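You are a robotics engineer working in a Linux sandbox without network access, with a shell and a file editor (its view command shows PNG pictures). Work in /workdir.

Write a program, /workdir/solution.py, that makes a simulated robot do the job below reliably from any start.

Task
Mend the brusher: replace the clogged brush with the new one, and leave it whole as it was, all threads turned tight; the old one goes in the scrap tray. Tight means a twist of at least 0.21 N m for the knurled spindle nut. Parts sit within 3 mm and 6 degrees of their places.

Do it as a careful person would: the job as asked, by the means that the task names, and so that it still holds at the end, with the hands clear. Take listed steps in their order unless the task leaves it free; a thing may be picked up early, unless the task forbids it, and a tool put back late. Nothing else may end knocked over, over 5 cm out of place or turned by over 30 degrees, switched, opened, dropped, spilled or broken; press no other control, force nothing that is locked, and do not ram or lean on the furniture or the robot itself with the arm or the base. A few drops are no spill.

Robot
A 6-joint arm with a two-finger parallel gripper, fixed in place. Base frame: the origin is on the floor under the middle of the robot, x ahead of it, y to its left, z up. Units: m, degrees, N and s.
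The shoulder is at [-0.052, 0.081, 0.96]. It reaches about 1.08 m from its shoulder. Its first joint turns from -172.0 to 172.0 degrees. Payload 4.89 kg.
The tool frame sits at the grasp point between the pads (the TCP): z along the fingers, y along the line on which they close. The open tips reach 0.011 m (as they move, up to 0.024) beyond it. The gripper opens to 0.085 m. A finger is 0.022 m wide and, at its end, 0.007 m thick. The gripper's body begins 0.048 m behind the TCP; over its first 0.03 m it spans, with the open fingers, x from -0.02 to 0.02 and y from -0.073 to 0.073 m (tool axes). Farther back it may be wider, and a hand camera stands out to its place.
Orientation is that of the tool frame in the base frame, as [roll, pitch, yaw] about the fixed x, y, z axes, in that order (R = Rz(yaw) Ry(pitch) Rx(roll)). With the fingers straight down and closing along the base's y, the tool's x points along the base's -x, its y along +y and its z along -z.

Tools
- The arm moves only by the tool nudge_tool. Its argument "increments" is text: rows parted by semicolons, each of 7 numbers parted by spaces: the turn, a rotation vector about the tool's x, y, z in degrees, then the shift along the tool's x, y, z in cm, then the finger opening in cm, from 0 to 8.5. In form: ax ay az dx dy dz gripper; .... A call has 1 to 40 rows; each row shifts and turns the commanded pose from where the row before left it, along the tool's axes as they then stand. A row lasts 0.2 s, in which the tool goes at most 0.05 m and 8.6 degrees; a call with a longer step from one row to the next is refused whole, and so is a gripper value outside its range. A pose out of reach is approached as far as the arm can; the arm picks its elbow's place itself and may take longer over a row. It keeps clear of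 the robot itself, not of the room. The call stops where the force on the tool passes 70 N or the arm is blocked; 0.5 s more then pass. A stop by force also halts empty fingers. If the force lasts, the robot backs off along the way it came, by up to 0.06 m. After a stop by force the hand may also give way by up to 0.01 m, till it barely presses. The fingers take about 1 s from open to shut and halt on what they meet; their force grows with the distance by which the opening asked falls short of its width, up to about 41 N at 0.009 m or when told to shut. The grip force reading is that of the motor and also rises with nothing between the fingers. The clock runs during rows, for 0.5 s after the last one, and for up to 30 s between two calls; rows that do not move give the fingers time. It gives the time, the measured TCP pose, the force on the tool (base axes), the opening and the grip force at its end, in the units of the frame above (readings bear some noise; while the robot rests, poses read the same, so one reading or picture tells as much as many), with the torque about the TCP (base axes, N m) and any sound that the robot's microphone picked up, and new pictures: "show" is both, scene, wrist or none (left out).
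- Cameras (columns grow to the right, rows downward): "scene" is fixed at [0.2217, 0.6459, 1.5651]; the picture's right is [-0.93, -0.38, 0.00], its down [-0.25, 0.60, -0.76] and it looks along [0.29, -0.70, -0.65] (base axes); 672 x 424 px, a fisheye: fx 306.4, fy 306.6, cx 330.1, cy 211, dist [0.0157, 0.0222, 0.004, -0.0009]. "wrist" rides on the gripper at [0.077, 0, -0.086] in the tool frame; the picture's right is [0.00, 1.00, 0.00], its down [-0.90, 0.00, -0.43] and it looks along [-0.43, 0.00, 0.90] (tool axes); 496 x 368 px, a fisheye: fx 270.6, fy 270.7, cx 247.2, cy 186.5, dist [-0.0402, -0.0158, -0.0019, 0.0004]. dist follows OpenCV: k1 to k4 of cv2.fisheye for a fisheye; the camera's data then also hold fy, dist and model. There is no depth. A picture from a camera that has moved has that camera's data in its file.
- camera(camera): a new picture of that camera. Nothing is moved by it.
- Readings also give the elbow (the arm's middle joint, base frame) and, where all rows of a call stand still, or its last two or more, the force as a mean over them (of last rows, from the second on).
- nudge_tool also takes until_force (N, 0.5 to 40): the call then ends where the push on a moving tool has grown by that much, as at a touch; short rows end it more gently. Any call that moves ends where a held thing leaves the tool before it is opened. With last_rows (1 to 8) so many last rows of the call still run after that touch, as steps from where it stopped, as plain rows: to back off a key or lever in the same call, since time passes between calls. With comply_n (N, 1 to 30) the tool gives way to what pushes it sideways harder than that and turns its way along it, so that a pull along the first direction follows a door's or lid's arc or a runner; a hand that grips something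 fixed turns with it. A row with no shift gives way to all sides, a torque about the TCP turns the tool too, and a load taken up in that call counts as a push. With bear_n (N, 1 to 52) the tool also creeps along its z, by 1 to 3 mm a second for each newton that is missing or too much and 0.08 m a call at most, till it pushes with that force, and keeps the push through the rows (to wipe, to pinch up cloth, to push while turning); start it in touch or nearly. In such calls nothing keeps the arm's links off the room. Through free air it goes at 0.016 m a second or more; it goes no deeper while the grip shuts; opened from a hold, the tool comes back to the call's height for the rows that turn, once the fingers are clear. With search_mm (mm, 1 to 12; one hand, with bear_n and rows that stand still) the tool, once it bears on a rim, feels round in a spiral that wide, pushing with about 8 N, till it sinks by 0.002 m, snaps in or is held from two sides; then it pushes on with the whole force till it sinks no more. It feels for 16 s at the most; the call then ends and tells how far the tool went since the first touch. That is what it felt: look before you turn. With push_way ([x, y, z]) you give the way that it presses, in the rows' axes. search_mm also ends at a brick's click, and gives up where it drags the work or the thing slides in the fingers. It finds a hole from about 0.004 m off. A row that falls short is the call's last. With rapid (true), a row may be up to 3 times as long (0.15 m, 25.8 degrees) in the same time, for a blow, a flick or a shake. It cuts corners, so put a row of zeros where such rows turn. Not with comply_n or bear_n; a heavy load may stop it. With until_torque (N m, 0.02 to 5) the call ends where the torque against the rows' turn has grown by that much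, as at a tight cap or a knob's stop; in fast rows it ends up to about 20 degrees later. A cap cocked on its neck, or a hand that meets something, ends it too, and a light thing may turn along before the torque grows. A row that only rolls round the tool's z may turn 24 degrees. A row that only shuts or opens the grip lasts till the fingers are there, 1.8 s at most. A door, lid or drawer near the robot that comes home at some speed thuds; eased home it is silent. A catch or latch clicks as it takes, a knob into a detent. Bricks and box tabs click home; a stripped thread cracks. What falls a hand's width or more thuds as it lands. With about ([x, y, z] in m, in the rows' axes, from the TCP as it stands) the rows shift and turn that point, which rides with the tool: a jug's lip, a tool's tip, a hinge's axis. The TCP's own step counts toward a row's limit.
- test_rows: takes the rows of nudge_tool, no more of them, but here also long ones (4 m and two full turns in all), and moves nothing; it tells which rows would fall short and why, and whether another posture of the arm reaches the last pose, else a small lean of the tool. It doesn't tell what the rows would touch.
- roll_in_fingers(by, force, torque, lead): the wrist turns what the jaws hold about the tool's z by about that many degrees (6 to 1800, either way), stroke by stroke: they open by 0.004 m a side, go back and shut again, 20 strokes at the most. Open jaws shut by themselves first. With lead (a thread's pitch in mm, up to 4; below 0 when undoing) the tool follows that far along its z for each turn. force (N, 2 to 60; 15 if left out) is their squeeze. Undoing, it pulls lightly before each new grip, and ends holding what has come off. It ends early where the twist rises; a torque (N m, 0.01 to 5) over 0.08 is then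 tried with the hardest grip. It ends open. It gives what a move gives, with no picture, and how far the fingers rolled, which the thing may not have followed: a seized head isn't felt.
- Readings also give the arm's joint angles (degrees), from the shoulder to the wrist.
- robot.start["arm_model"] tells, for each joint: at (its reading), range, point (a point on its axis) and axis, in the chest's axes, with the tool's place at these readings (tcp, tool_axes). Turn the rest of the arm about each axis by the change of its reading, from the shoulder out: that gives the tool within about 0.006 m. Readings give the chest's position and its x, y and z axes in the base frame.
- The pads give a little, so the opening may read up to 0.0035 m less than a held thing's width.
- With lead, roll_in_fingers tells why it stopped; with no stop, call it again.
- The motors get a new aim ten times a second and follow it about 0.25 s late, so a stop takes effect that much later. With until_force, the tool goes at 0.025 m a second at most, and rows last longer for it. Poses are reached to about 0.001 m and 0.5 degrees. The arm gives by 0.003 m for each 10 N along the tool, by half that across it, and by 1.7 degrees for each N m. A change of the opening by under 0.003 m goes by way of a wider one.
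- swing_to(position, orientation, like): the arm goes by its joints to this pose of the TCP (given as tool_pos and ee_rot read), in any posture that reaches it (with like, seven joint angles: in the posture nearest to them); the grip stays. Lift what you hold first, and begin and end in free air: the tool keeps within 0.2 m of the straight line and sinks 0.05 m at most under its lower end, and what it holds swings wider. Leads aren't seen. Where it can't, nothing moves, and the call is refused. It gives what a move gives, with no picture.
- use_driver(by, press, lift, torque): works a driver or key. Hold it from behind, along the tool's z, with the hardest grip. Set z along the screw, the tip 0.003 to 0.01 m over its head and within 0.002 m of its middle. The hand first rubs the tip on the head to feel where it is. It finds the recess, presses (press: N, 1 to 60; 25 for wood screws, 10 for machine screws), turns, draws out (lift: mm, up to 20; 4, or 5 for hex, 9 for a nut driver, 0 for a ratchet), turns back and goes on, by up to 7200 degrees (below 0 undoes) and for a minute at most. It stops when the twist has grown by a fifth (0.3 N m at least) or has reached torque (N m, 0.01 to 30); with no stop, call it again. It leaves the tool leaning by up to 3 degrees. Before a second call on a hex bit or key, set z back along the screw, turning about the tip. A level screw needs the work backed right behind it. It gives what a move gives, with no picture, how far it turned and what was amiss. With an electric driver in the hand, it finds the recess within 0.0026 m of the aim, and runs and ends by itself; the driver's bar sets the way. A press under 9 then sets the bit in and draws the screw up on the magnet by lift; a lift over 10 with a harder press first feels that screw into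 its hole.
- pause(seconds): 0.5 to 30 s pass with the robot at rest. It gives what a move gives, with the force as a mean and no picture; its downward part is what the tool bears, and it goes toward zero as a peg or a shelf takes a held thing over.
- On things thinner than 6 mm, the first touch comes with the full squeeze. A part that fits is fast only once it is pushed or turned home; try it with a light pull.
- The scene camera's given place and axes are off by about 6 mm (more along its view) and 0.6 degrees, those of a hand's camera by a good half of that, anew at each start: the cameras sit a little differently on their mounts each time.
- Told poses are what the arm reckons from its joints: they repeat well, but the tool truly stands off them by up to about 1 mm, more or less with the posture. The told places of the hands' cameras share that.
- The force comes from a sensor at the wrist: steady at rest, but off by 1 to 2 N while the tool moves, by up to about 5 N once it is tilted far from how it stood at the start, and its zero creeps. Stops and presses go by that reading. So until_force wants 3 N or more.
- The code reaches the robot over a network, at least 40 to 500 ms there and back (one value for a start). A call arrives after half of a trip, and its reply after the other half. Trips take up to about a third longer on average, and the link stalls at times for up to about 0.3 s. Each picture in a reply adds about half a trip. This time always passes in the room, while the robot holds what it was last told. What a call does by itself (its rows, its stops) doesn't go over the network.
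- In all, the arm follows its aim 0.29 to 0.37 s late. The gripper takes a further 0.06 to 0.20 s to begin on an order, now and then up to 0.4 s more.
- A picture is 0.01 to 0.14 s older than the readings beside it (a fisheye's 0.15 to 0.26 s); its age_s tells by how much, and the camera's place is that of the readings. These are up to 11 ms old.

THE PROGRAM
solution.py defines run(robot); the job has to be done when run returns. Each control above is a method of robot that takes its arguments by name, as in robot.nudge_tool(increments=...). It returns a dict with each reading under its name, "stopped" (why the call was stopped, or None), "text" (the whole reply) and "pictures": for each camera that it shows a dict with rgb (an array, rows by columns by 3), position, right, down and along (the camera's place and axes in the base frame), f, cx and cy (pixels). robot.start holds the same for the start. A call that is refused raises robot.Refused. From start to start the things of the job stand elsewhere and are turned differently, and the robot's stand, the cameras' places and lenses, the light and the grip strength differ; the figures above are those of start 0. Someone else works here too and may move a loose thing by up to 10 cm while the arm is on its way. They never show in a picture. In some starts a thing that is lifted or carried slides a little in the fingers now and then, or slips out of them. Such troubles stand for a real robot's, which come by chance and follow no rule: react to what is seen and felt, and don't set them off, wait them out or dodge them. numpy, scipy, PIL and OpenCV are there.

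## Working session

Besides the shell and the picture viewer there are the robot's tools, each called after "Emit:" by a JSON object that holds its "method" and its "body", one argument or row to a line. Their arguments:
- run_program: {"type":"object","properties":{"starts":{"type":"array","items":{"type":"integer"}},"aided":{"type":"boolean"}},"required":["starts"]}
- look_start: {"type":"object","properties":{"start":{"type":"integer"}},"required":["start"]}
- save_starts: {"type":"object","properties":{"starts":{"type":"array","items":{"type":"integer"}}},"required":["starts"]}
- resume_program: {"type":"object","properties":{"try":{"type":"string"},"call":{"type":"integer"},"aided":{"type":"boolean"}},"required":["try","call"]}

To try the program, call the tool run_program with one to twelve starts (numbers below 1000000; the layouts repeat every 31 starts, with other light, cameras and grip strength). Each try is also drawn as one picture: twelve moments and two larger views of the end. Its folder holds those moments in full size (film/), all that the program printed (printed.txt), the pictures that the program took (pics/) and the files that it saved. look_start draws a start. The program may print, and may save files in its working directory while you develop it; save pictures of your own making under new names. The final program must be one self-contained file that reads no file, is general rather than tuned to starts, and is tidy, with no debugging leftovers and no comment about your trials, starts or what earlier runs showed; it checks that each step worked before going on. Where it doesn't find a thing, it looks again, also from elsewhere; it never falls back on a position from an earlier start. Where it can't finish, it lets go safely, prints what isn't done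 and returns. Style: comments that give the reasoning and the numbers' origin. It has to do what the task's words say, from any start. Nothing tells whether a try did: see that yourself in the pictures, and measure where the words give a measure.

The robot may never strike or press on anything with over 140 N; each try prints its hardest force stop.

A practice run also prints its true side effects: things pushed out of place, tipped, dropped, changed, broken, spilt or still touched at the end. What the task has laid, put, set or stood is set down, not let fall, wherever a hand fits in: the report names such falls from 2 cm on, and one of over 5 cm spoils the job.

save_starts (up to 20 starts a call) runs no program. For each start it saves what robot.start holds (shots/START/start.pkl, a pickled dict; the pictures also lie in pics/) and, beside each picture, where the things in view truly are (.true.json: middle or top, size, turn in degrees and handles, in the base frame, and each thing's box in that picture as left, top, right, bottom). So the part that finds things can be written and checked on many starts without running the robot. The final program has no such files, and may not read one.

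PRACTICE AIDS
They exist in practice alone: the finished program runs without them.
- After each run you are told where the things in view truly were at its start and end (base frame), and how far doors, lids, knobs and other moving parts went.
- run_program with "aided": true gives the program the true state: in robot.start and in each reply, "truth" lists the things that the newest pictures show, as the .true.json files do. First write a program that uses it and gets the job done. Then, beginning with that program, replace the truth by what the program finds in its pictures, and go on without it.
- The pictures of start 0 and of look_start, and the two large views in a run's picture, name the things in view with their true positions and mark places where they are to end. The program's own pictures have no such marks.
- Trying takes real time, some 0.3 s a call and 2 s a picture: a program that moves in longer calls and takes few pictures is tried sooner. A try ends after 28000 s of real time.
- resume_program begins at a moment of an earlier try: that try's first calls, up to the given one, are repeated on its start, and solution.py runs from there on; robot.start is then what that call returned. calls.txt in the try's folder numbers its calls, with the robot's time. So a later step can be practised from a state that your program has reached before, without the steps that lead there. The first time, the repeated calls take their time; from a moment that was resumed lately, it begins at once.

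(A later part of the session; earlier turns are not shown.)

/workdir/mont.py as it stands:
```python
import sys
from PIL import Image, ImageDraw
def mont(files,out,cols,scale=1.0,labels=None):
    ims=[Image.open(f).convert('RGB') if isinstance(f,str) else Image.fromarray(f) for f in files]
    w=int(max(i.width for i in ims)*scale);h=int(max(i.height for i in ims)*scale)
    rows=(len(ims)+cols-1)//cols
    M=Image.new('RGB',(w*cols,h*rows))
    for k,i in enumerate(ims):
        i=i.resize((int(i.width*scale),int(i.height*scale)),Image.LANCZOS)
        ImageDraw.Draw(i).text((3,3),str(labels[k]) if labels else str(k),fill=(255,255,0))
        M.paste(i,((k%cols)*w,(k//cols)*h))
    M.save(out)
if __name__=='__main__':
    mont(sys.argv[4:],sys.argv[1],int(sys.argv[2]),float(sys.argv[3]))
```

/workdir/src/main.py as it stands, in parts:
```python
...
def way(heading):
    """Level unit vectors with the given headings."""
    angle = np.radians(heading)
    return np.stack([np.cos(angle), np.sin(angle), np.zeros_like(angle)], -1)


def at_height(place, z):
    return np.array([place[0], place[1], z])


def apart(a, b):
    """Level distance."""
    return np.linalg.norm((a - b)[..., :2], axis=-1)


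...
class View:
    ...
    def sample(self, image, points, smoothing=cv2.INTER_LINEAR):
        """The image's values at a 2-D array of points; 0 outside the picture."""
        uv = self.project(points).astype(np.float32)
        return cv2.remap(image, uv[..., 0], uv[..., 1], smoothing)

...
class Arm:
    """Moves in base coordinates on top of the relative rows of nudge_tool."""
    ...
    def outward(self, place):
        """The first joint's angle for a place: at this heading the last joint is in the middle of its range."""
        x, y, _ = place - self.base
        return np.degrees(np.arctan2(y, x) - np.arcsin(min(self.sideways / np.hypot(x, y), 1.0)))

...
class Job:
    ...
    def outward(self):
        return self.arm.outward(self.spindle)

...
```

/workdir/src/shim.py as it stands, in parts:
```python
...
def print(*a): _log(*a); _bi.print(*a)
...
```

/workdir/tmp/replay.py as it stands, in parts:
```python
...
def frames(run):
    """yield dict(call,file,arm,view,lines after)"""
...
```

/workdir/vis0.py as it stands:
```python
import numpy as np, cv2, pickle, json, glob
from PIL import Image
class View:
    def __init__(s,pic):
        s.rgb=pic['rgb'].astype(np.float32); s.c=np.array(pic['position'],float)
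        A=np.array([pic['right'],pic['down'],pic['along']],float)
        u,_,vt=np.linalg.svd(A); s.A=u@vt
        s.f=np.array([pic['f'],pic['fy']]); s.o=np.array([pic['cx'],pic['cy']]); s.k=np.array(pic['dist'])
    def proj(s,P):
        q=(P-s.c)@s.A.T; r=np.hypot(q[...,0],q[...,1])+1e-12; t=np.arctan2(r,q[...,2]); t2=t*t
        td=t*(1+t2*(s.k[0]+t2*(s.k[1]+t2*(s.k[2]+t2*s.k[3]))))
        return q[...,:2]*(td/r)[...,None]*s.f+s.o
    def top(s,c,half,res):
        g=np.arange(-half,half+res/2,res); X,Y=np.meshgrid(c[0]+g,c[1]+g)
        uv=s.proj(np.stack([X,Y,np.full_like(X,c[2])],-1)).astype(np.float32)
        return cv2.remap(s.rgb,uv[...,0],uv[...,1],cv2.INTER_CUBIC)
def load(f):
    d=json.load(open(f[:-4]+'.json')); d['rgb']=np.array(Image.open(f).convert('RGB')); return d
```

View /workdir/tmp/m.png

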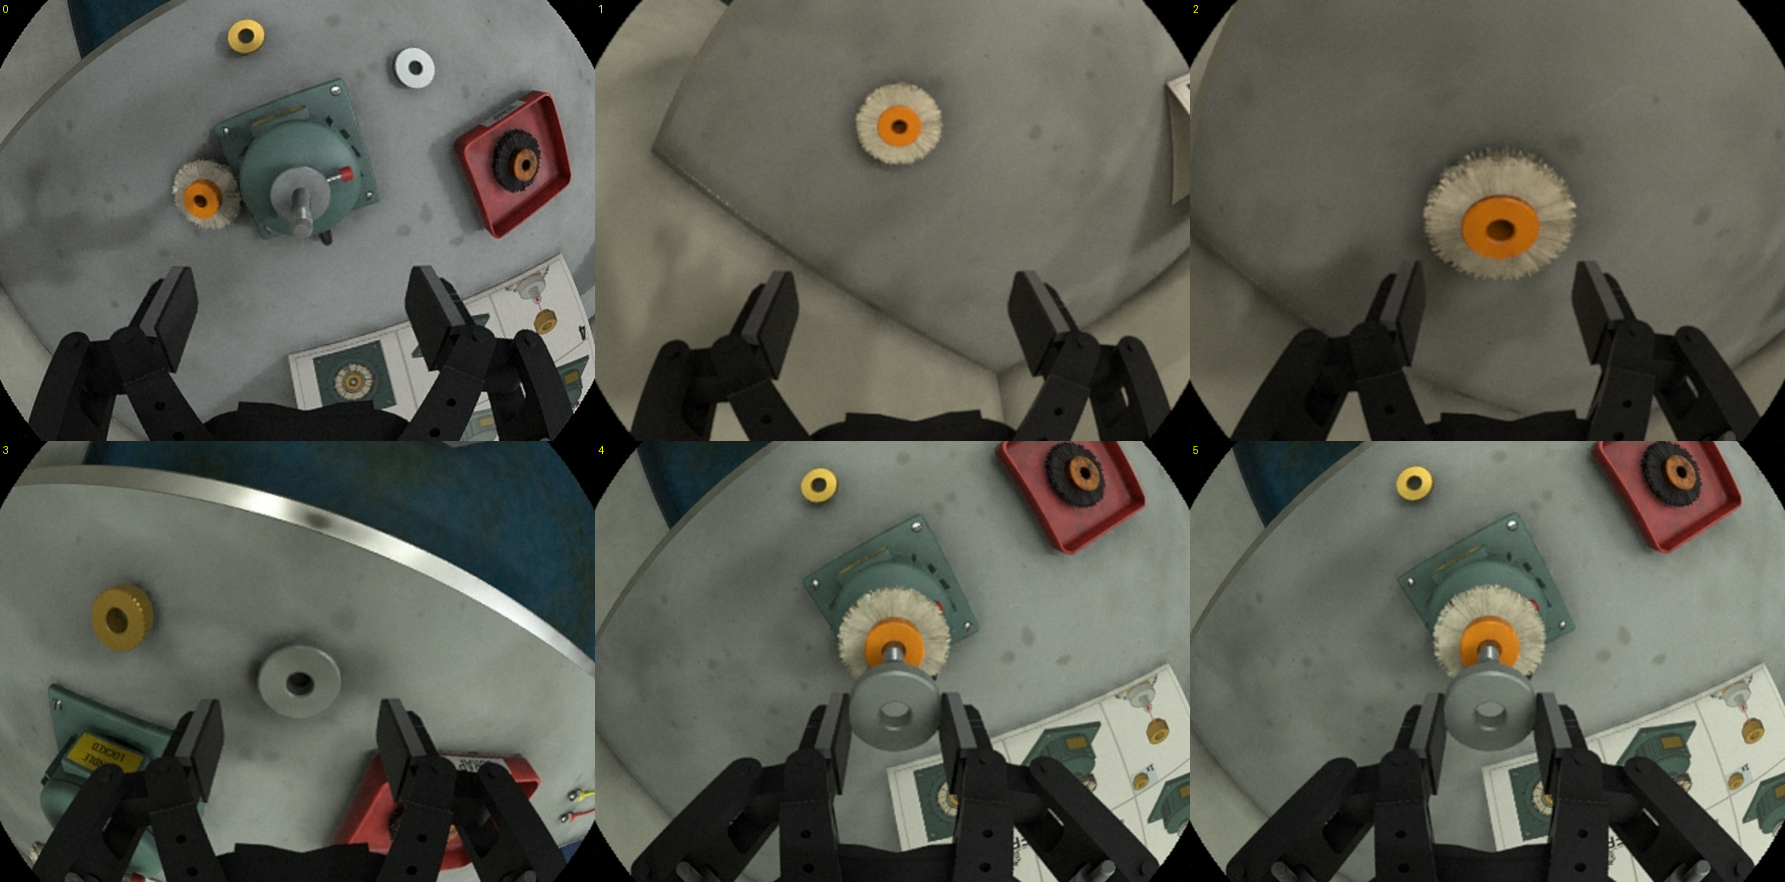

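```bash
cd /workdir && f(){ sed -e "s/stopped in row/ROW/; s/the force on the tool changed.*/TOUCH/" | cut -c1-200; }; grep -h "solve_spindle\|   spindle" runs/016_start5/log.txt | tail -4; grep -h "over its seat" -B3 runs/016_start5/log.txt runs/016_start11/log.txt| grep -v Trying | grep "until_force\|n=3" | awk 'NR%3!=1' | f; echo; grep -h ">> screw_on" -A70 runs/016_start5/log.txt | grep -A40 -m1 INHAND | f
```

```text
<< solve_spindle   -> 0.5910
   spindle [0.7404 0.4586 0.88  ] mount [-1.8 -1.5 -0.8] [-0.12  0.09  0.  ]
<< solve_spindle   0.8827 -> 0.5869
   spindle [0.7404 0.4586 0.8827] mount [-1.8 -0.2 -1.7] [-0.13  0.09  0.01]
  #160 t=287.6 n=3  p=[0.7412, 0.4591, 0.9277] e=[179.8, -0.2, -155.3] F=[0.1, -0.8, 0.4] T=[0.11, 0.03, -0.01] g=0.0348/39.7 j6=-0.2  
  #161 t=292.1 n=32 {'until_force': 5.0} p=[0.7408, 0.4586, 0.8938] e=[179.8, -0.2, -155.3] F=[-1.3, -0.8, -0.6] T=[0.04, -0.03, 0.01] g=0.0348/40.2 j6=-0.2 ROW 19: TOUCH
  #168 t=301.3 n=3  p=[0.7402, 0.4591, 0.9276] e=[179.8, -0.2, -155.3] F=[-0.1, -0.3, 0.3] T=[0.05, 0.01, 0.0] g=0.0348/40.0 j6=-0.1  
  #169 t=306.0 n=32 {'until_force': 5.0} p=[0.7408, 0.4586, 0.8924] e=[179.8, -0.2, -155.3] F=[-0.8, -0.7, -0.6] T=[0.02, 0.0, 0.0] g=0.0348/40.1 j6=-0.2 ROW 20: TOUCH
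  #176 t=315.2 n=3  p=[0.7405, 0.4588, 0.9286] e=[-180.0, 0.5, -155.3] F=[-0.5, -0.1, 0.0] T=[0.04, -0.04, 0.0] g=0.0348/40.0 j6=-0.1  
  #177 t=320.6 n=33 {'until_force': 5.0} p=[0.7406, 0.4585, 0.8879] e=[-180.0, 0.5, -155.3] F=[-1.3, -0.9, -0.6] T=[0.06, -0.03, -0.01] g=0.0348/39.9 j6=-0.1 ROW 24: TOUCH
  #184 t=329.8 n=3  p=[0.7411, 0.4591, 0.9279] e=[-180.0, 0.0, -155.5] F=[-0.1, -1.4, 0.2] T=[0.23, 0.0, 0.0] g=0.0348/40.1 j6=0.1  
  #185 t=334.2 n=32 {'until_force': 5.0} p=[0.7408, 0.4587, 0.8962] e=[-180.0, -0.1, -155.5] F=[-1.7, -0.6, 0.1] T=[0.0, -0.1, -0.01] g=0.0348/39.9 j6=0.1 ROW 19: TOUCH
  #192 t=343.4 n=3  p=[0.7413, 0.4593, 0.9281] e=[-180.0, 0.0, -155.5] F=[0.4, 0.3, -0.4] T=[-0.03, 0.07, 0.01] g=0.0348/40.3 j6=0.1  
  #193 t=347.8 n=32 {'until_force': 5.0} p=[0.7408, 0.4586, 0.8956] e=[-180.0, 0.0, -155.5] F=[-1.1, -0.6, -0.4] T=[0.01, -0.03, 0.01] g=0.0348/39.6 j6=0.1 ROW 19: TOUCH
  #222 t=394.4 n=3  p=[0.7405, 0.4593, 0.9162] e=[180.0, 0.0, -155.8] F=[-0.3, 0.2, 0.6] T=[0.0, -0.02, 0.02] g=0.038/40.0 j6=0.4  
  #223 t=397.4 n=20 {'until_force': 5.0} p=[0.7403, 0.4589, 0.8971] e=[180.0, 0.0, -155.8] F=[-0.7, -0.8, -0.3] T=[0.06, -0.03, 0.0] g=0.038/40.3 j6=0.3 ROW 12: TOUCH
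  #160 t=295.4 n=3  p=[0.7067, 0.4935, 0.928] e=[-179.9, -0.1, -151.6] F=[0.9, 0.1, 0.4] T=[0.01, 0.11, 0.0] g=0.0346/38.9 j6=-0.5  
  #161 t=297.7 n=32 {'until_force': 5.0} p=[0.706, 0.4933, 0.9176] e=[-179.9, -0.1, -151.7] F=[0.8, 0.5, -0.4] T=[-0.03, 0.13, -0.01] g=0.0346/39.7 j6=-0.4 ROW 8: TOUCH
  #190 t=345.6 n=3  p=[0.7057, 0.4934, 0.9153] e=[-179.9, -0.1, -152.1] F=[0.6, -0.3, 0.1] T=[0.06, 0.07, 0.0] g=0.0382/38.7 j6=0.1  
  #191 t=348.0 n=20 {'until_force': 5.0} p=[0.7058, 0.4932, 0.9048] e=[-179.9, -0.1, -152.1] F=[0.9, -0.2, -0.2] T=[0.04, 0.12, -0.01] g=0.0382/38.6 j6=0.1 ROW 9: TOUCH
  #198 t=357.3 n=3  p=[0.7063, 0.494, 0.9148] e=[-180.0, 0.2, -152.2] F=[0.9, -0.4, 0.2] T=[0.09, 0.11, 0.02] g=0.0382/38.3 j6=0.1  
  #199 t=359.7 n=20 {'until_force': 5.0} p=[0.7059, 0.4937, 0.9052] e=[-180.0, 0.1, -152.2] F=[0.1, -0.6, 0.7] T=[0.01, 0.09, 0.01] g=0.0382/39.0 j6=0.1 ROW 8: TOUCH
  #206 t=369.1 n=3  p=[0.7061, 0.4938, 0.9155] e=[-180.0, 0.2, -152.2] F=[1.2, -0.1, 0.3] T=[0.01, 0.16, -0.01] g=0.0382/39.0 j6=0.1  
  #207 t=371.5 n=21 {'until_force': 5.0} p=[0.7058, 0.4933, 0.905] e=[-180.0, 0.2, -152.2] F=[0.9, 0.0, 0.0] T=[0.01, 0.12, -0.01] g=0.0382/38.6 j6=0.1 ROW 9: TOUCH

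INHAND spindle nut [0.46, 0.15] [ 2.6 -0.3]
  #251 t=446.2 n=3  p=[0.7369, 0.4586, 0.9213] e=[179.9, -0.1, -5.6] F=[-0.2, -0.7, -0.2] T=[0.09, -0.02, 0.0] g=0.0305/39.6 j6=-149.7  
  #252 t=447.6 n=3  p=[0.7374, 0.4586, 0.917] e=[179.9, -0.1, -5.1] F=[0.2, 0.3, -0.1] T=[-0.03, 0.06, -0.01] g=0.0305/39.4 j6=-150.2  
  #253 t=449.2 n=9 {'until_force': 4.0} p=[0.7375, 0.4583, 0.9136] e=[179.9, -0.1, -5.1] F=[-0.3, 0.0, 0.9] T=[0.02, -0.03, 0.0] g=0.0305/39.3 j6=-150.2 ROW 5: TOUCH
  #254 t=452.8 n=14  p=[0.7382, 0.4582, 0.9132] e=[-180.0, 0.0, 54.9] F=[2.3, 1.0, 2.4] T=[0.11, -0.05, 0.0] g=0.0305/39.8 j6=149.8  
  #255 t=454.6 n=4  p=[0.7373, 0.4587, 0.9151] e=[-179.9, 0.2, 54.7] F=[0.0, -0.7, -1.0] T=[0.13, 0.03, -0.03] g=0.0305/40.0 j6=150.0  
<< pulls_free  -> True
Trying again: the nut doesn't take the thread.
>> recover  spindle nut
  #256 t=456.2 n=1 {'seconds': 1.0} p=[0.7373, 0.4587, 0.9149] e=[-179.9, 0.2, 54.6] F=[-0.1, -0.2, -0.6] T=[0.04, 0.01, -0.01] g=0.0305/40.0 j6=150.1  
  #257 t=457.8 n=4  p=[0.7374, 0.4589, 0.9428] e=[-179.9, 0.2, 54.6] F=[0.4, -0.5, -0.9] T=[0.09, 0.06, 0.0] g=0.0305/39.7 j6=150.1  
>> screw_on  spindle nut
>> bring_over_spindle  spindle nut 174.5877
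  #258 t=464.9 n=31  p=[0.7395, 0.4582, 0.9425] e=[179.9, 0.2, -155.5] F=[0.6, -0.7, -0.5] T=[0.11, 0.1, -0.01] g=0.0305/40.1 j6=0.1  
  #259 t=471.9 n=31  p=[0.7402, 0.4581, 0.9432] e=[179.9, 0.0, -5.5] F=[0.0, 0.3, -0.7] T=[-0.03, 0.02, -0.01] g=0.0305/40.0 j6=-149.9  
  #260 pic nut [0.74, 0.458, 0.921] y-149.0 t0; tray [0.556, 0.503, 0.744] y-27.0 tNone; tray [0.556, 0.503, 0.755] y-27.0 t0
INHAND spindle nut [0.46, 0.16] [0. 0.]
  #261 t=473.5 n=3  p=[0.7364, 0.4585, 0.9213] e=[179.9, 0.0, -5.5] F=[-0.3, 0.2, -0.4] T=[-0.03, -0.03, -0.01] g=0.0305/39.8 j6=-149.8  
  #262 t=474.9 n=3  p=[0.7381, 0.4588, 0.9171] e=[179.9, 0.0, -5.5] F=[-0.9, -0.2, -0.4] T=[0.05, -0.11, 0.0] g=0.0305/39.5 j6=-149.8  
  #263 t=476.6 n=9 {'until_force': 4.0} p=[0.7388, 0.4584, 0.9126] e=[180.0, -0.2, -5.5] F=[0.9, 0.2, 0.7] T=[-0.01, -0.04, 0.01] g=0.0305/39.7 j6=-149.8 ROW 6: TOUCH
  #264 t=480.2 n=14  p=[0.7385, 0.4587, 0.913] e=[180.0, -0.3, 54.6] F=[2.4, 1.4, 2.1] T=[0.07, -0.17, 0.01] g=0.0305/39.4 j6=150.0  
  #265 t=481.8 n=4  p=[0.7372, 0.4586, 0.9144] e=[-179.9, 0.0, 54.7] F=[0.2, -0.3, -0.6] T=[0.07, 0.06, -0.01] g=0.0305/39.7 j6=150.0  
  #266 t=483.0 n=2  p=[0.7372, 0.4587, 0.9136] e=[180.0, -0.1, 54.7] F=[-0.6, 0.1, 3.6] T=[-0.07, 0.03, 0.0] g=0.0305/39.4 j6=149.9  
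<< pulls_free  -> False
  #267 t=484.8 n=1  p=[0.7373, 0.4587, 0.9137] e=[-179.9, -0.1, 54.7] F=[-0.3, 0.7, 0.0] T=[-0.08, 0.0, 0.01] g=0.0428/0.1 j6=149.9  
  #268 t=488.4 n=14  p=[0.7376, 0.4586, 0.9118] e=[179.8, 0.0, -5.1] F=[-0.4, 1.2, -0.3] T=[-0.17, -0.06, 0.0] g=0.0428/0.0 j6=-150.1  ['heard: thud, thud']
  #269 t=489.8 n=3  p=[0.7398, 0.4582, 0.9116] e=[179.8, 0.1, -5.2] F=[-0.4, -0.3, 0.1] T=[0.05, -0.04, 0.01] g=0.0428/0.0 j6=-150.1  
  #270 t=491.2 n=1  p=[0.7403, 0.4586, 0.9118] e=[179.8, 0.1, -5.2] F=[0.1, 0.2, 0.5] T=[-0.01, 0.03, -0.01] g=0.0175/0.0 j6=-150.1  
Trying again: the fingers missed the nut.
>> recover  spindle nut
  #271 t=492.8 n=1 {'seconds': 1.0} p=[0.7403, 0.4586, 0.9118] e=[179.8, 0.1, -5.2] F=[-0.2, 0.2, 0.3] T=[-0.01, -0.01, 0.0] g=0.0175/0.1 j6=-150.1  
  #272 t=494.4 n=1  p=[0.7403, 0.4586, 0.9118] e=[179.8, 0.1, -5.2] F=[-0.2, -0.1, 0.5] T=[0.02, -0.01, -0.01] g=0.0467/0.1 j6=-150.1  
  #273 t=496.0 n=4  p=[0.7399, 0.4584, 0.9429] e=[-179.9, 0.4, -5.2] F=[0.0, -0.5, 0.3] T=[0.07, 0.04, -0.03] g=0.0467/0.2 j6=-150.3  
  #274 t=497.8 n=1  p=[0.74, 0.4584, 0.9429] e=[-179.9, 0.4, -5.2] F=[0.2, -0.6, 0.7] T=[0.1, 0.07, -0.03] g=0.0853/0.1 j6=-150.3  
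>> screw_on  spindle nut
>> bring_over_spindle  spindle nut 174.5877
>> pick_up  spindle nut
  #275 t=504.9 n=31  p=[0.7401, 0.4583, 0.9427] e=[179.9, 0.3, -155.2] F=[-0.7, 0.3, 0.3] T=[-0.02, -0.09, 0.0] g=0.0853/0.1 j6=-0.3  
  #276 pic new [0.741, 0.458, 0.844] y-123.0 t0; fl [0.741, 0.458, 0.861] y-54.0 t0; nut [0.305, -0.098, 0.008] y91.0 t0; tray [0.556, 0.503, 0.744] y-27.0 tNone; tray [0.556, 0.503, 0.755] y-27.0 t0
<< find_part  spindle nut [0.7403 0.4586 0.7567] 0.3000 -> None
  #277 t=506.9 n=4  p=[0.6949, 0.4379, 0.9428] e=[-179.8, -0.1, -155.7] F=[-0.2, -0.4, 0.1] T=[0.07, 0.0, -0.02] g=0.0853/0.0 j6=0.3  
```

```bash
cd /workdir && f(){ sed -e "s/stopped in row/ROW/; s/the force on the tool changed.*/TOUCH/" | cut -c1-200; }; for s in 6 7 8 9 10 11 12 15; do echo start $s $(grep "   spindle" runs/016_start$s/log.txt | tail -1); grep -h "INHAND spindle nut" -A6 runs/016_start$s/log.txt | grep -v "n=3 \|^--\|INHAND" | tail -n +2| f | sed 's/e=\[[^]]*\]//; s/t=[0-9.]* //; s/ g=.*j6/ j6/'; done
```

```text
start 6 spindle [0.7763 0.4231 0.8822] mount [-0.2 -1.4 1. ] [ 0.02 -0. -0.01]
  #208 n=14  p=[0.7769, 0.4229, 0.9053]  F=[-4.3, -1.1, -0.3] T=[0.0, 0.11, 0.0] j6=150.2  
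  #209 n=4  p=[0.7781, 0.4232, 0.908]  F=[-0.9, -0.7, -1.4] T=[0.1, -0.11, -0.01] j6=150.0  
<< pulls_free  -> True
  #217 n=10 {'until_force': 4.0} p=[0.7775, 0.4224, 0.907]  F=[-1.0, -0.4, -0.3] T=[0.1, 0.05, 0.02] j6=-150.4 ROW 9: TOUCH
  #218 n=14  p=[0.7776, 0.4228, 0.9067]  F=[-3.7, -0.5, 1.1] T=[0.03, -0.03, 0.01] j6=149.8  
  #219 n=4  p=[0.7778, 0.4222, 0.9092]  F=[-0.4, -0.2, -1.0] T=[0.02, -0.05, -0.02] j6=149.6  
<< pulls_free  -> True
  #227 n=10 {'until_force': 4.0} p=[0.7765, 0.4229, 0.9029]  F=[0.0, 0.3, 0.5] T=[0.02, 0.12, 0.01] j6=-150.1 ROW 10: TOUCH
  #228 n=14  p=[0.7764, 0.4228, 0.9015]  F=[-5.3, 0.1, 0.0] T=[0.04, -0.13, 0.04] j6=150.2  
  #229 n=4  p=[0.7764, 0.4228, 0.9015]  F=[-4.3, 1.8, -5.0] T=[-0.07, -0.17, 0.01] j6=150.3  
  #230 n=2  p=[0.7764, 0.4228, 0.9015]  F=[-4.9, 1.6, 0.1] T=[-0.08, -0.09, 0.0] j6=150.3  
start 7 spindle [0.6702 0.4586 0.8828] mount [-0.3 1.7 0.6] [ 0.12 -0.01 -0.01]
  #218 n=14  p=[0.6705, 0.4584, 0.9057]  F=[-0.2, 0.3, -0.6] T=[-0.04, -0.02, 0.02] j6=149.9  
  #219 n=4  p=[0.6706, 0.4585, 0.9086]  F=[0.1, -0.1, -0.8] T=[0.02, 0.01, 0.0] j6=149.8  
<< pulls_free  -> True
  #227 n=9 {'until_force': 4.0} p=[0.6703, 0.4583, 0.9029]  F=[-0.4, 0.1, 0.8] T=[-0.04, -0.03, 0.01] j6=-150.0 ROW 9: TOUCH
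  #228 n=14  p=[0.6704, 0.4584, 0.9015]  F=[-0.5, 0.0, -1.0] T=[-0.01, -0.07, 0.03] j6=149.9  
  #229 n=4  p=[0.6704, 0.4584, 0.9015]  F=[-0.6, -0.3, -8.6] T=[0.01, -0.12, -0.01] j6=149.9  
  #230 n=2  p=[0.6704, 0.4584, 0.9015]  F=[-1.2, -0.5, -4.1] T=[-0.02, -0.1, -0.02] j6=149.9  
start 8 spindle [0.5993 0.4585 0.8829] mount [3.5 1.7 0.4] [ 0.11 -0.15 0. ]
  #205 n=14  p=[0.5995, 0.4583, 0.9019]  F=[-3.0, -2.1, 1.1] T=[-0.08, -0.01, 0.07] j6=150.0  
  #206 n=4  p=[0.5995, 0.4584, 0.9019]  F=[-1.6, -1.6, -5.0] T=[-0.04, 0.0, 0.03] j6=150.0  
  #207 n=2  p=[0.5995, 0.4584, 0.9019]  F=[-2.4, -2.1, 0.8] T=[-0.11, 0.11, 0.03] j6=150.0  
start 9 spindle [ 0.8978 -0.1997 0.8825] mount [2.2 2.1 0.4] [ 0.11 -0.07 0.01]
  #232 n=14  p=[0.8971, -0.2, 0.9013]  F=[-3.1, 0.3, 0.0] T=[0.05, 0.17, 0.04] j6=150.2  
  #233 n=4  p=[0.8971, -0.2, 0.9013]  F=[-1.9, 0.0, -4.6] T=[-0.02, 0.16, 0.03] j6=150.2  
  #234 n=2  p=[0.8971, -0.2, 0.9013]  F=[-2.8, 0.1, 0.4] T=[0.04, 0.19, 0.03] j6=150.3  
start 10 spindle [0.7754 0.424 0.8834] mount [ 5.3 -0.6 0.9] [ 0.04 -0.23 -0.01]
  #206 n=14  p=[0.7757, 0.424, 0.9031]  F=[-3.6, 0.3, -0.2] T=[0.0, -0.02, 0.04] j6=150.1  
  #207 n=4  p=[0.7757, 0.424, 0.9031]  F=[-3.2, 0.6, -5.4] T=[-0.01, -0.13, 0.03] j6=150.1  
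  #208 n=2  p=[0.7757, 0.424, 0.9031]  F=[-4.3, 0.0, 0.5] T=[-0.02, -0.08, 0.0] j6=150.2  
start 11 spindle [0.7053 0.4936 0.8823] mount [-1. 2.3 -3.8] [-0.18 -0.06 -0.05]
  #249 n=14  p=[0.7057, 0.4938, 0.9012]  F=[1.5, 0.0, 0.1] T=[0.0, 0.17, 0.04] j6=149.7  
  #250 n=4  p=[0.7057, 0.4938, 0.9012]  F=[0.8, -0.4, -7.9] T=[0.02, 0.13, 0.0] j6=149.6  
  #251 n=2  p=[0.7057, 0.4938, 0.9012]  F=[0.2, -0.5, -0.9] T=[0.0, 0.17, 0.0] j6=149.6  
start 12 spindle [0.7052 0.4226 0.883 ] mount [ 1.7 -3.1 0.6] [-0.1 -0.12 -0.02]
  #206 n=14  p=[0.7059, 0.4227, 0.9023]  F=[-2.7, 0.7, 0.0] T=[0.05, -0.03, 0.0] j6=150.3  
  #207 n=4  p=[0.7059, 0.4227, 0.9023]  F=[-1.9, 1.5, -5.3] T=[0.07, -0.06, 0.01] j6=150.3  
  #208 n=2  p=[0.7059, 0.4227, 0.9023]  F=[-2.8, 1.0, 0.4] T=[0.03, 0.02, 0.0] j6=150.3  
start 15 spindle [0.7058 0.5644 0.8832] mount [-1. 0.6 0.1] [ 0.02 -0.03 -0.04]
  #205 n=14  p=[0.7062, 0.5641, 0.9065]  F=[-1.0, 0.2, -0.6] T=[-0.06, -0.05, 0.01] j6=149.7  
  #206 n=4  p=[0.7061, 0.564, 0.9098]  F=[-0.2, -0.5, -1.0] T=[0.09, -0.02, -0.01] j6=150.1  
<< pulls_free  -> True
  #214 n=10 {'until_force': 4.0} p=[0.7053, 0.5643, 0.9044]  F=[-0.6, -0.8, -0.2] T=[0.14, -0.09, 0.0] j6=-150.1 ROW 10: TOUCH
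  #215 n=14  p=[0.7058, 0.5637, 0.9029]  F=[-0.6, -0.8, -0.2] T=[0.07, -0.07, 0.02] j6=149.7  
  #216 n=4  p=[0.7058, 0.5638, 0.903]  F=[-2.5, -2.7, -4.5] T=[0.04, -0.14, 0.0] j6=149.7  
  #217 n=2  p=[0.7058, 0.5638, 0.9029]  F=[-0.6, -0.1, -0.4] T=[-0.04, -0.05, 0.0] j6=149.7  
```

```bash
cd /workdir/tmp && cat > t8.py <<'E'
from replay import *
import pickle
class R: start=pickle.load(open('/workdir/shots/0/start.pkl','rb'))
a=Arm(R); print(a.base,a.sideways,a.length,a.wrist_length,a.hand_length); print(R.start['arm_model'])
ims=[];lab=[]
for run in sorted(glob.glob('/workdir/runs/016_*'))+sorted(glob.glob('/workdir/runs/015_*')):
    run=run.split('/')[-1]
    fs=list(itertools.islice(((f['get'](),f['spindle'],f['arm']) for f in frames(run)),9)) if (itertools:=__import__('itertools')) else 0
    sp=fs[-1][1]; arm=fs[-1][2]; o=arm.outward(sp)
    x,y=np.meshgrid(np.arange(0.55,-0.6,-0.003),np.arange(0.45,-0.4,-0.003))
    g=at_height(sp,sp[2]-0.143)+y[...,None]*way(o)+x[...,None]*way(o+90)
    v=fs[0][0]; im=v.sample(v.rgb,g)*v.sample(v.clear,g)[...,None]
    v=fs[1][0]; im2=v.sample(v.rgb,g)*v.sample(v.clear,g)[...,None]; im=np.where(im.sum(2,keepdims=True)>0.3,im,im2)
    im=np.clip(im*170,0,255).astype(np.uint8)
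    im[(abs(x+0.05)%0.1-0.05)**2+(abs(y+0.05)%0.1-0.05)**2<0.004**2]=(0,0,255)
    im[(x**2+y**2)<0.006**2]=(255,0,255)
    im[abs(apart(g,arm.base)-0.9)<0.002]=(0,255,0)
    ims.append(im);lab.append(run)
mont(ims,'m.png',4,1,lab)
E
python3 t8.py
```

```text
[5.98e-02 1.00e-04 9.60e-01] 0.13399165000000002 0.8169576283072517 0.09994878 0.24203197545881291
{'at': [53.96, 3.64, 0.0, 83.56, 87.28, 89.98, 53.99], 'range': [[-170.0, 170.0], [-95.0, 112.0], [0.0, 0.0], [2.0, 164.0], [-66.0, 273.0], [-170.0, 170.0], [-175.0, 175.0]], 'point': [[0.06, 0.0, 0.0], [-0.0516, 0.0812, 0.0], [-0.0516, 0.0812, 0.0], [0.0702, 0.0259, 0.4241], [0.3006, 0.3425, 0.4433], [0.1979, 0.4173, 0.4433], [0.2567, 0.4983, 0.3434]], 'axis': [[0.0, 0.0, 1.0], [-0.8086, 0.5883, 0.0], [0.0, 0.0, 0.0], [-0.8086, 0.5883, 0.0], [0.8086, -0.5883, 0.0], [-0.5883, -0.8086, -0.0014], [0.0005, 0.0013, -1.0]], 'slides': [False, False, False, False, False, False, False], 'tcp': [0.2568, 0.4984, 0.2014], 'tool_axes': [[-1.0, 0.0005, -0.0005], [0.0005, 1.0, 0.0013], [0.0005, 0.0013, -1.0]]}
```

View /workdir/tmp/m.png

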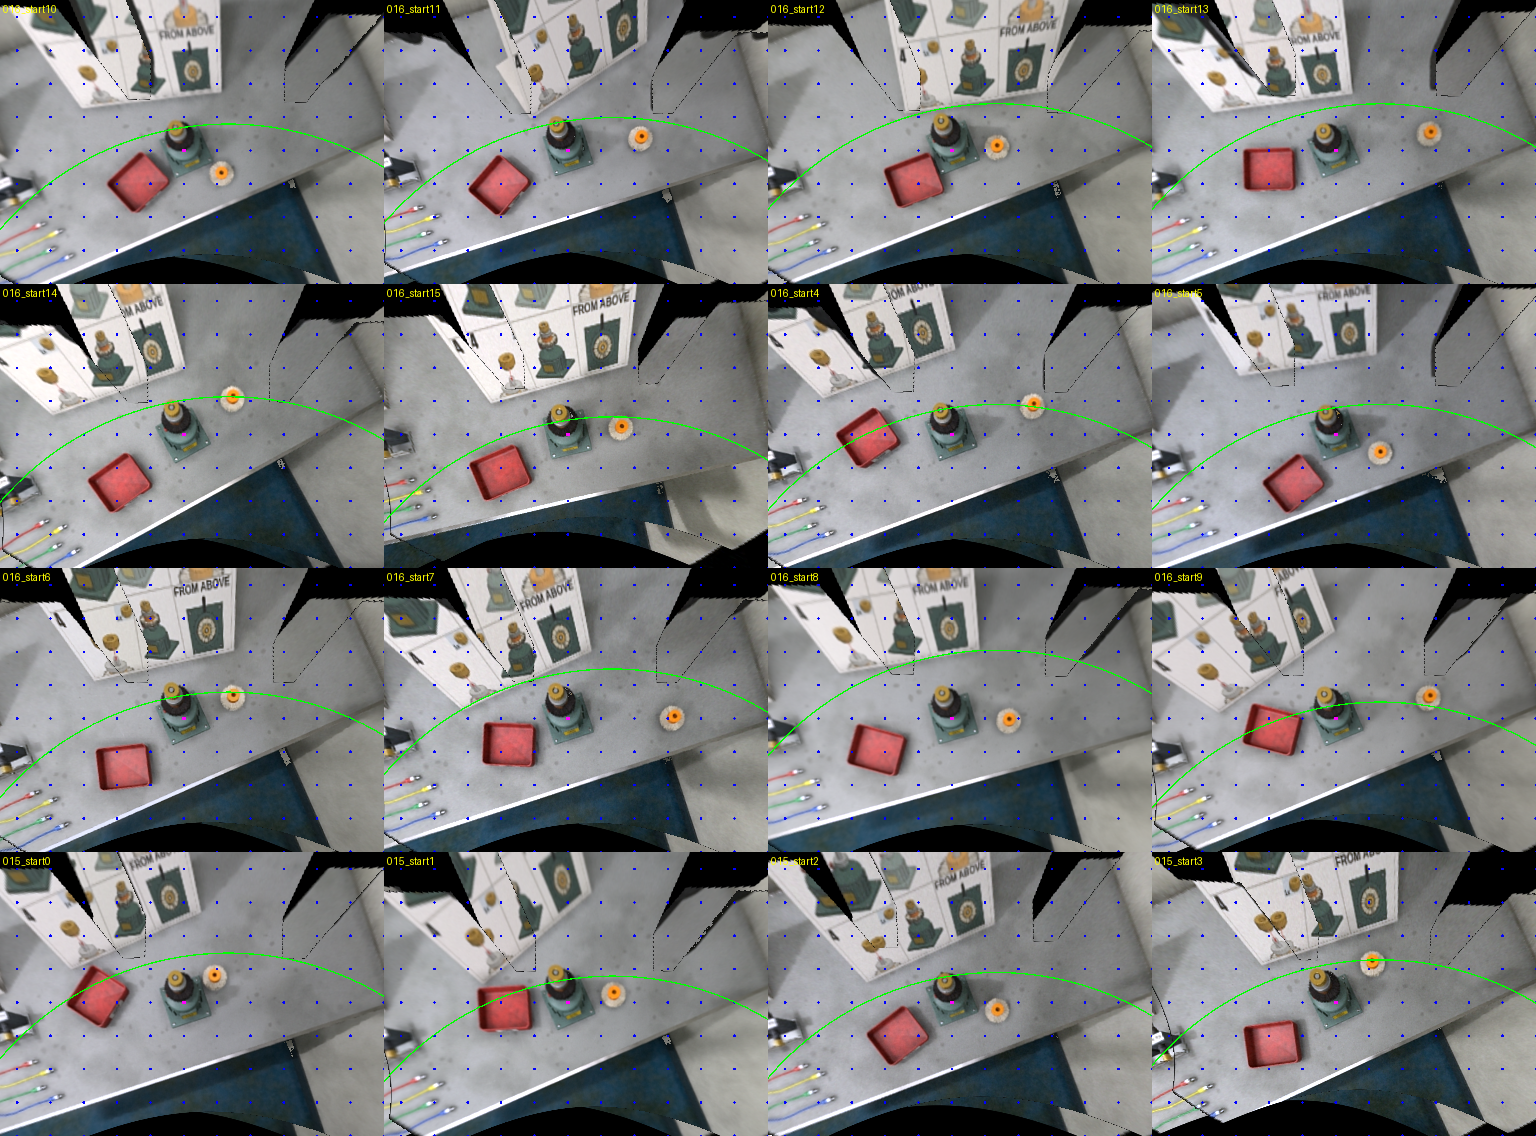

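```bash
cd /workdir && head -12 runs/016_start11/calls.txt | cut -c1-150; grep -n " 29[3-7]\.[0-9]" runs/016_start11/calls.txt | cut -c1-150;  grep -n " 44[6-9]\.[0-9]" runs/016_start5/calls.txt | cut -c1-150; python3 - <<'E'
import json,numpy as np,glob
for s in range(31):
    T={}
    for f in glob.glob(f'shots/{s}/pics/*.true.json'):
        for t in json.load(open(f))['things']: T[t['name']]=t
    sp=[T[k]['centre'] for k in ('clogged brush','clamp flange','knurled spindle nut') if k in T]
    if not sp or 'leaflet' not in T: continue
    y=T['clogged brush']['yaw']+90; a=np.radians(y); A=np.array([[np.cos(a),np.sin(a)],[-np.sin(a),np.cos(a)]])
    L=T['leaflet']; print(s,y,np.round(A@(np.array(L['centre'])-sp[0])[:2],3),L['size'],L['yaw']+90-y,end=' | ')
E
```

```text
1 3.8 s nudge_tool
2 4.0 s camera
3 6.6 s nudge_tool
4 6.8 s camera
5 9.6 s nudge_tool
6 10.8 s pause
7 11.0 s camera
8 12.6 s nudge_tool
9 14.6 s nudge_tool
10 15.8 s pause
11 16.1 s camera
12 17.8 s nudge_tool
159:159 293.9 s nudge_tool
160:160 295.4 s nudge_tool
161:161 297.7 s nudge_tool
251:251 446.2 s nudge_tool
252:252 447.6 s nudge_tool
253:253 449.2 s nudge_tool
```

```bash
cd /workdir && python3 - <<'E'
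import json,numpy as np,glob,re
seen=set()
for f in sorted(glob.glob('runs/01[156]_*/pics/*.true.json'))[:0]: pass
print(glob.glob('runs/016_start11/*'))
import pickle
for s in range(31):
    for f in glob.glob(f'shots/{s}/pics/*.true.json'):
        for t in json.load(open(f))['things']:
            if t['name']=='leaflet': print(s,t); break
E
cat > tmp/raw.py <<'E'
import numpy as np
from scipy.spatial.transform import Rotation
def show(tag,r):
    print(tag,r['clock'],r['tool_pos'],r['ee_rot'],'F',r['force'],'T',r['ft_torque'],r['finger_gap'],'|',r['stopped'],'|',[l for l in r['text'].split('\n') if not l.split(':')[0] in ('clock','tool_pos','ee_rot','force','ft_torque','finger_gap','finger_force','joint angles','elbow','chest position','chest axes') and not l.startswith('stopped')])
def rows(n,rz=0,dx=0,dy=0,dz=0,g=2.3): return '; '.join([f'0 0 {rz} {dx} {dy} {dz} {g}']*n)
E
cat tmp/raw.py > solution.py; cat >> solution.py <<'E'
def run(robot):
    N=robot.nudge_tool; show('start',robot.start)
    for dx,dy,search in ((0,0,3),(0.15,0,3),(-0.1,0.2,3),(0.3,0.1,4)):
        p0=np.array(robot.start['tool_pos'])
        r=N(increments=rows(1,dx=dx,dy=dy)+'; '+rows(2)); show('off',r)
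        r=N(increments=rows(32,dz=0.2),until_force=5); show('feel',r)
        r=N(increments=rows(3),bear_n=12,search_mm=search); show('search',r)
        r=N(increments=rows(3)); show('rest',r)
        R=Rotation.from_euler('xyz',r['ee_rot'],degrees=True).as_matrix()
        up=(p0[2]-r['tool_pos'][2])*100
        r=N(increments=rows(20,dz=-up/20)+'; '+rows(2)); show('up',r)
        d=R.T@(p0-r['tool_pos'])*100
        r=N(increments=rows(1,dx=d[0],dy=d[1],dz=d[2])+'; '+rows(2))
E
```

```text
['runs/016_start11/log.txt', 'runs/016_start11/film', 'runs/016_start11/calls.txt', 'runs/016_start11/solution.py', 'runs/016_start11/printed.txt', 'runs/016_start11/pics', 'runs/016_start11/film.png']
```

Emit:
{"method": "resume_program", "body": {
  "try": "016_start11",
  "call": 160
}}

```text
start 11: the program ran to its end; ended at 389 s after 24 calls; force stops 0; side effects: bm new is still touched; picture: runs/017_start11/film.png
truly, at the start (base frame, m): new brush middle [0.836, 0.317, 0.752], turned 123.0 degrees; clamp flange middle [0.705, 0.494, 0.861], turned -45.0 degrees; knurled spindle nut middle [0.705, 0.494, 0.874], turned -45.0 degrees; clogged brush middle [0.705, 0.494, 0.844], turned -45.0 degrees; scrap tray top [0.518, 0.618, 0.744], turned -14.0 degrees
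truly, at the end (base frame, m): new brush middle [0.707, 0.494, 0.903], turned 138.0 degrees; clamp flange middle [0.692, 0.347, 0.745], turned -39.0 degrees; knurled spindle nut middle [0.616, 0.402, 0.748], turned 37.0 degrees; clogged brush middle [0.521, 0.619, 0.756], turned -29.0 degrees; scrap tray top [0.518, 0.618, 0.744], turned -14.0 degrees; scrap tray middle [0.518, 0.618, 0.755], turned -14.0 degrees; leaflet middle [0.968, 0.621, 0.873], turned -29.0 degrees
.1, -0.02] 0.0346 | None | ['mean force: [0.8, -0.35, -0.28]', "joints allow a turn about the tool's z of: [170.0, -170.0]"]
feel 342.3 [0.7059, 0.4956, 0.9187] [-179.4, 0.1, -151.8] F [0.5, -0.9, 0.7] T [0.03, 0.13, -0.01] 0.0346 | stopped in row 8: the force on the tool changed by as much as was asked; the commanded pose now lies on the row's line, as far along as the tool got | ["joints allow a turn about the tool's z of: [170.0, -170.0]"]
search 346.9 [0.7051, 0.4939, 0.8692] [-179.8, 0.4, -151.7] F [0.2, -0.4, 1.6] T [0.04, 0.09, 0.01] 0.0346 | stopped in row 3: it sank and bears again, or is held from two sides; the commanded pose is now the measured one | ['mean force: [-0.15, -1.36, 4.08]', "joints allow a turn about the tool's z of: [170.0, -170.0]", 'the tool went since the first touch: [-0.0008, -0.0011, -0.0488]']
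rest 348.4 [0.7051, 0.4939, 0.8692] [-179.8, 0.4, -151.7] F [0.6, 0.0, 0.7] T [0.04, 0.1, 0.01] 0.0346 | None | ['mean force: [0.57, -0.06, 0.7]', "joints allow a turn about the tool's z of: [170.0, -170.0]"]
up 353.6 [0.705, 0.4936, 0.9269] [-179.8, 0.4, -151.7] F [1.0, 0.0, -0.5] T [0.02, 0.13, -0.02] 0.0346 | None | ['mean force: [1.02, -0.01, -0.36]', "joints allow a turn about the tool's z of: [170.0, -170.0]"]
off 356.4 [0.7035, 0.4936, 0.9276] [-179.8, 0.4, -151.7] F [1.1, 0.0, -0.4] T [0.02, 0.15, -0.01] 0.0346 | None | ['mean force: [1.27, 0.16, -0.39]', "joints allow a turn about the tool's z of: [170.0, -170.0]"]
feel 359.1 [0.7044, 0.4933, 0.9116] [-179.6, 0.7, -151.8] F [2.0, 0.3, -0.2] T [-0.02, 0.12, 0.01] 0.0346 | stopped in row 10: the force on the tool changed by as much as was asked; the commanded pose now lies on the row's line, as far along as the tool got | ["joints allow a turn about the tool's z of: [170.0, -170.0]"]
search 380.3 [0.7059, 0.4935, 0.8691] [180.0, 0.0, -151.3] F [-8.5, -7.2, 11.8] T [-0.08, 0.14, -0.01] 0.0346 | None | ['mean force: [1.65, -1.0, 6.77]', "joints allow a turn about the tool's z of: [170.0, -170.0]", 'the tool went since the first touch: [0.0014, 0.0001, -0.0001]']
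rest 381.8 [0.7059, 0.4935, 0.8691] [180.0, 0.0, -151.3] F [-8.5, -7.0, 11.6] T [-0.09, 0.15, 0.0] 0.0346 | None | ['mean force: [-8.47, -7.1, 11.73]', "joints allow a turn about the tool's z of: [170.0, -170.0]"]
up 387.0 [0.7083, 0.4957, 0.9222] [180.0, 0.3, -151.3] F [0.8, -0.2, -0.3] T [0.05, 0.11, -0.01] 0.0346 | None | ['mean force: [0.7, -0.41, -0.09]', "joints allow a turn about the tool's z of: [170.0, -170.0]"]
```

```bash
cd /workdir && grep -v "^rest\|^up\|^off" runs/017_start11/printed.txt | sed 's/"joints allow[^"]*"//; s/the force on the tool changed[^|]*/TOUCH/' | cut -c1-330 | head -7
```

```text
start 295.4 [0.7067, 0.4937, 0.9279] [-179.9, -0.1, -151.6] F [0.9, 0.1, 0.4] T [0.01, 0.11, 0.0] 0.0346 | None | ['mean force: [0.65, 0.14, -0.01]', ]
feel 299.1 [0.706, 0.4934, 0.9172] [-179.9, -0.1, -151.7] F [0.4, 0.2, -0.5] T [0.01, 0.1, -0.02] 0.0346 | stopped in row 8: TOUCH| []
search 307.6 [0.7051, 0.493, 0.8691] [-179.8, 0.4, -151.6] F [0.6, 0.2, 1.0] T [0.01, 0.07, 0.0] 0.0346 | stopped in row 3: it sank and bears again, or is held from two sides; the commanded pose is now the measured one | ['mean force: [0.01, -0.35, 4.95]', , 'the tool went since the first touch: [-0.0008, -0.0006, 0.0]']
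feel 324.4 [0.7056, 0.4929, 0.8693] [-179.8, 0.4, -151.6] F [0.7, 0.3, 0.9] T [-0.01, 0.09, 0.01] 0.0346 | stopped in row 32: TOUCH| []
search 330.5 [0.7051, 0.494, 0.8694] [-179.4, 0.1, -151.8] F [-0.1, -0.4, 1.4] T [0.02, 0.07, -0.02] 0.0346 | stopped in row 3: it sank and bears again, or is held from two sides; the commanded pose is now the measured one | ['mean force: [-1.0, -0.25, 7.97]', , 'the tool went since the first touch: [0.0, 0.001, 0.0001]']
feel 342.3 [0.7059, 0.4956, 0.9187] [-179.4, 0.1, -151.8] F [0.5, -0.9, 0.7] T [0.03, 0.13, -0.01] 0.0346 | stopped in row 8: TOUCH| []
search 346.9 [0.7051, 0.4939, 0.8692] [-179.8, 0.4, -151.7] F [0.2, -0.4, 1.6] T [0.04, 0.09, 0.01] 0.0346 | stopped in row 3: it sank and bears again, or is held from two sides; the commanded pose is now the measured one | ['mean force: [-0.15, -1.36, 4.08]', , 'the tool went since the first touch: [-0.0008, -0.0011, -0.0488]']
```

```bash
cd /workdir && grep -A4 -m1 "INHAND spindle" runs/016_start7/log.txt | cut -c1-170; cat tmp/raw.py > solution.py; cat >> solution.py <<'E'
def show(tag,r):
    print(tag,r['clock'],r['tool_pos'],r['ee_rot'],'F',r['force'],'Tz',r['ft_torque'][2],'|',(r['stopped'] or '')[:50],[l[-32:] for l in r['text'].split('\n') if 'went' in l])
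def run(robot):
    N=robot.nudge_tool; show('start',robot.start); g=1.8
    for dx,dy,search in ((0,0,0),(0.12,0,0),(-0.1,0.15,0),(0.25,0.1,0),(0.25,0.1,3)):
        print('---',dx,dy,search)
        p0=np.array(robot.start['tool_pos']); R0=Rotation.from_euler('xyz',robot.start['ee_rot'],degrees=True)
        r=N(increments=rows(1,dx=dx,dy=dy,g=g)+'; '+rows(2,g=g))
        r=N(increments=rows(10,dz=0.2,g=g),until_force=4); show('feel',r)
        r=N(increments=rows(4,g=g),bear_n=8,**({'search_mm':search} if search else {})); show('bear',r)
        r=N(increments=rows(13,rz=300/13,g=g),bear_n=8,until_torque=0.15); show('turn',r)
        r=N(increments=rows(5,dz=-0.2,g=g),until_force=12); show('pull',r)
        r=N(increments=rows(14,rz=-300/13,dz=-0.012,g=g)); show('back',r)
        r=N(increments=rows(5,dz=-0.2,g=g),until_force=6); show('pull',r)
        if r['stopped']: break
        for _ in range(2):
            R=Rotation.from_euler('xyz',r['ee_rot'],degrees=True)
            d=R.inv().apply(p0-r['tool_pos'])*100; w=(R.inv()*R0).as_rotvec(degrees=True)/5
            r=N(increments=rows(1,dx=d[0],dy=d[1],dz=d[2],g=g)+'; '+'; '.join([f'{w[0]} {w[1]} {w[2]} 0 0 0 {g}']*5)+'; '+rows(2,g=g))
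E
```

```text
INHAND spindle nut [0.75, 0.16] [-0.5 -0. ]
  #215 t=369.0 n=3  p=[0.6699, 0.458, 0.9214] e=[-180.0, 0.0, -3.1] F=[-0.1, -0.4, -0.8] T=[0.07, -0.01, 0.01] g=0.0315/40.4 j6=-150.1  
  #216 t=370.4 n=3  p=[0.6708, 0.4588, 0.9169] e=[179.9, 0.1, -3.1] F=[-0.2, 0.1, -0.7] T=[-0.01, -0.04, 0.01] g=0.0315/40.6 j6=-150.1  
  #217 t=372.5 n=9 {'until_force': 4.0} p=[0.6705, 0.4584, 0.9067] e=[179.9, 0.1, -3.1] F=[-0.5, -0.6, 0.2] T=[0.0, 0.05, 0.01] g=0.0315/40.9 j6=-150.1 stopped in row 8: 
  #218 t=376.0 n=14  p=[0.6705, 0.4584, 0.9057] e=[-180.0, -0.1, 56.9] F=[-0.2, 0.3, -0.6] T=[-0.04, -0.02, 0.02] g=0.0315/40.7 j6=149.9  
```

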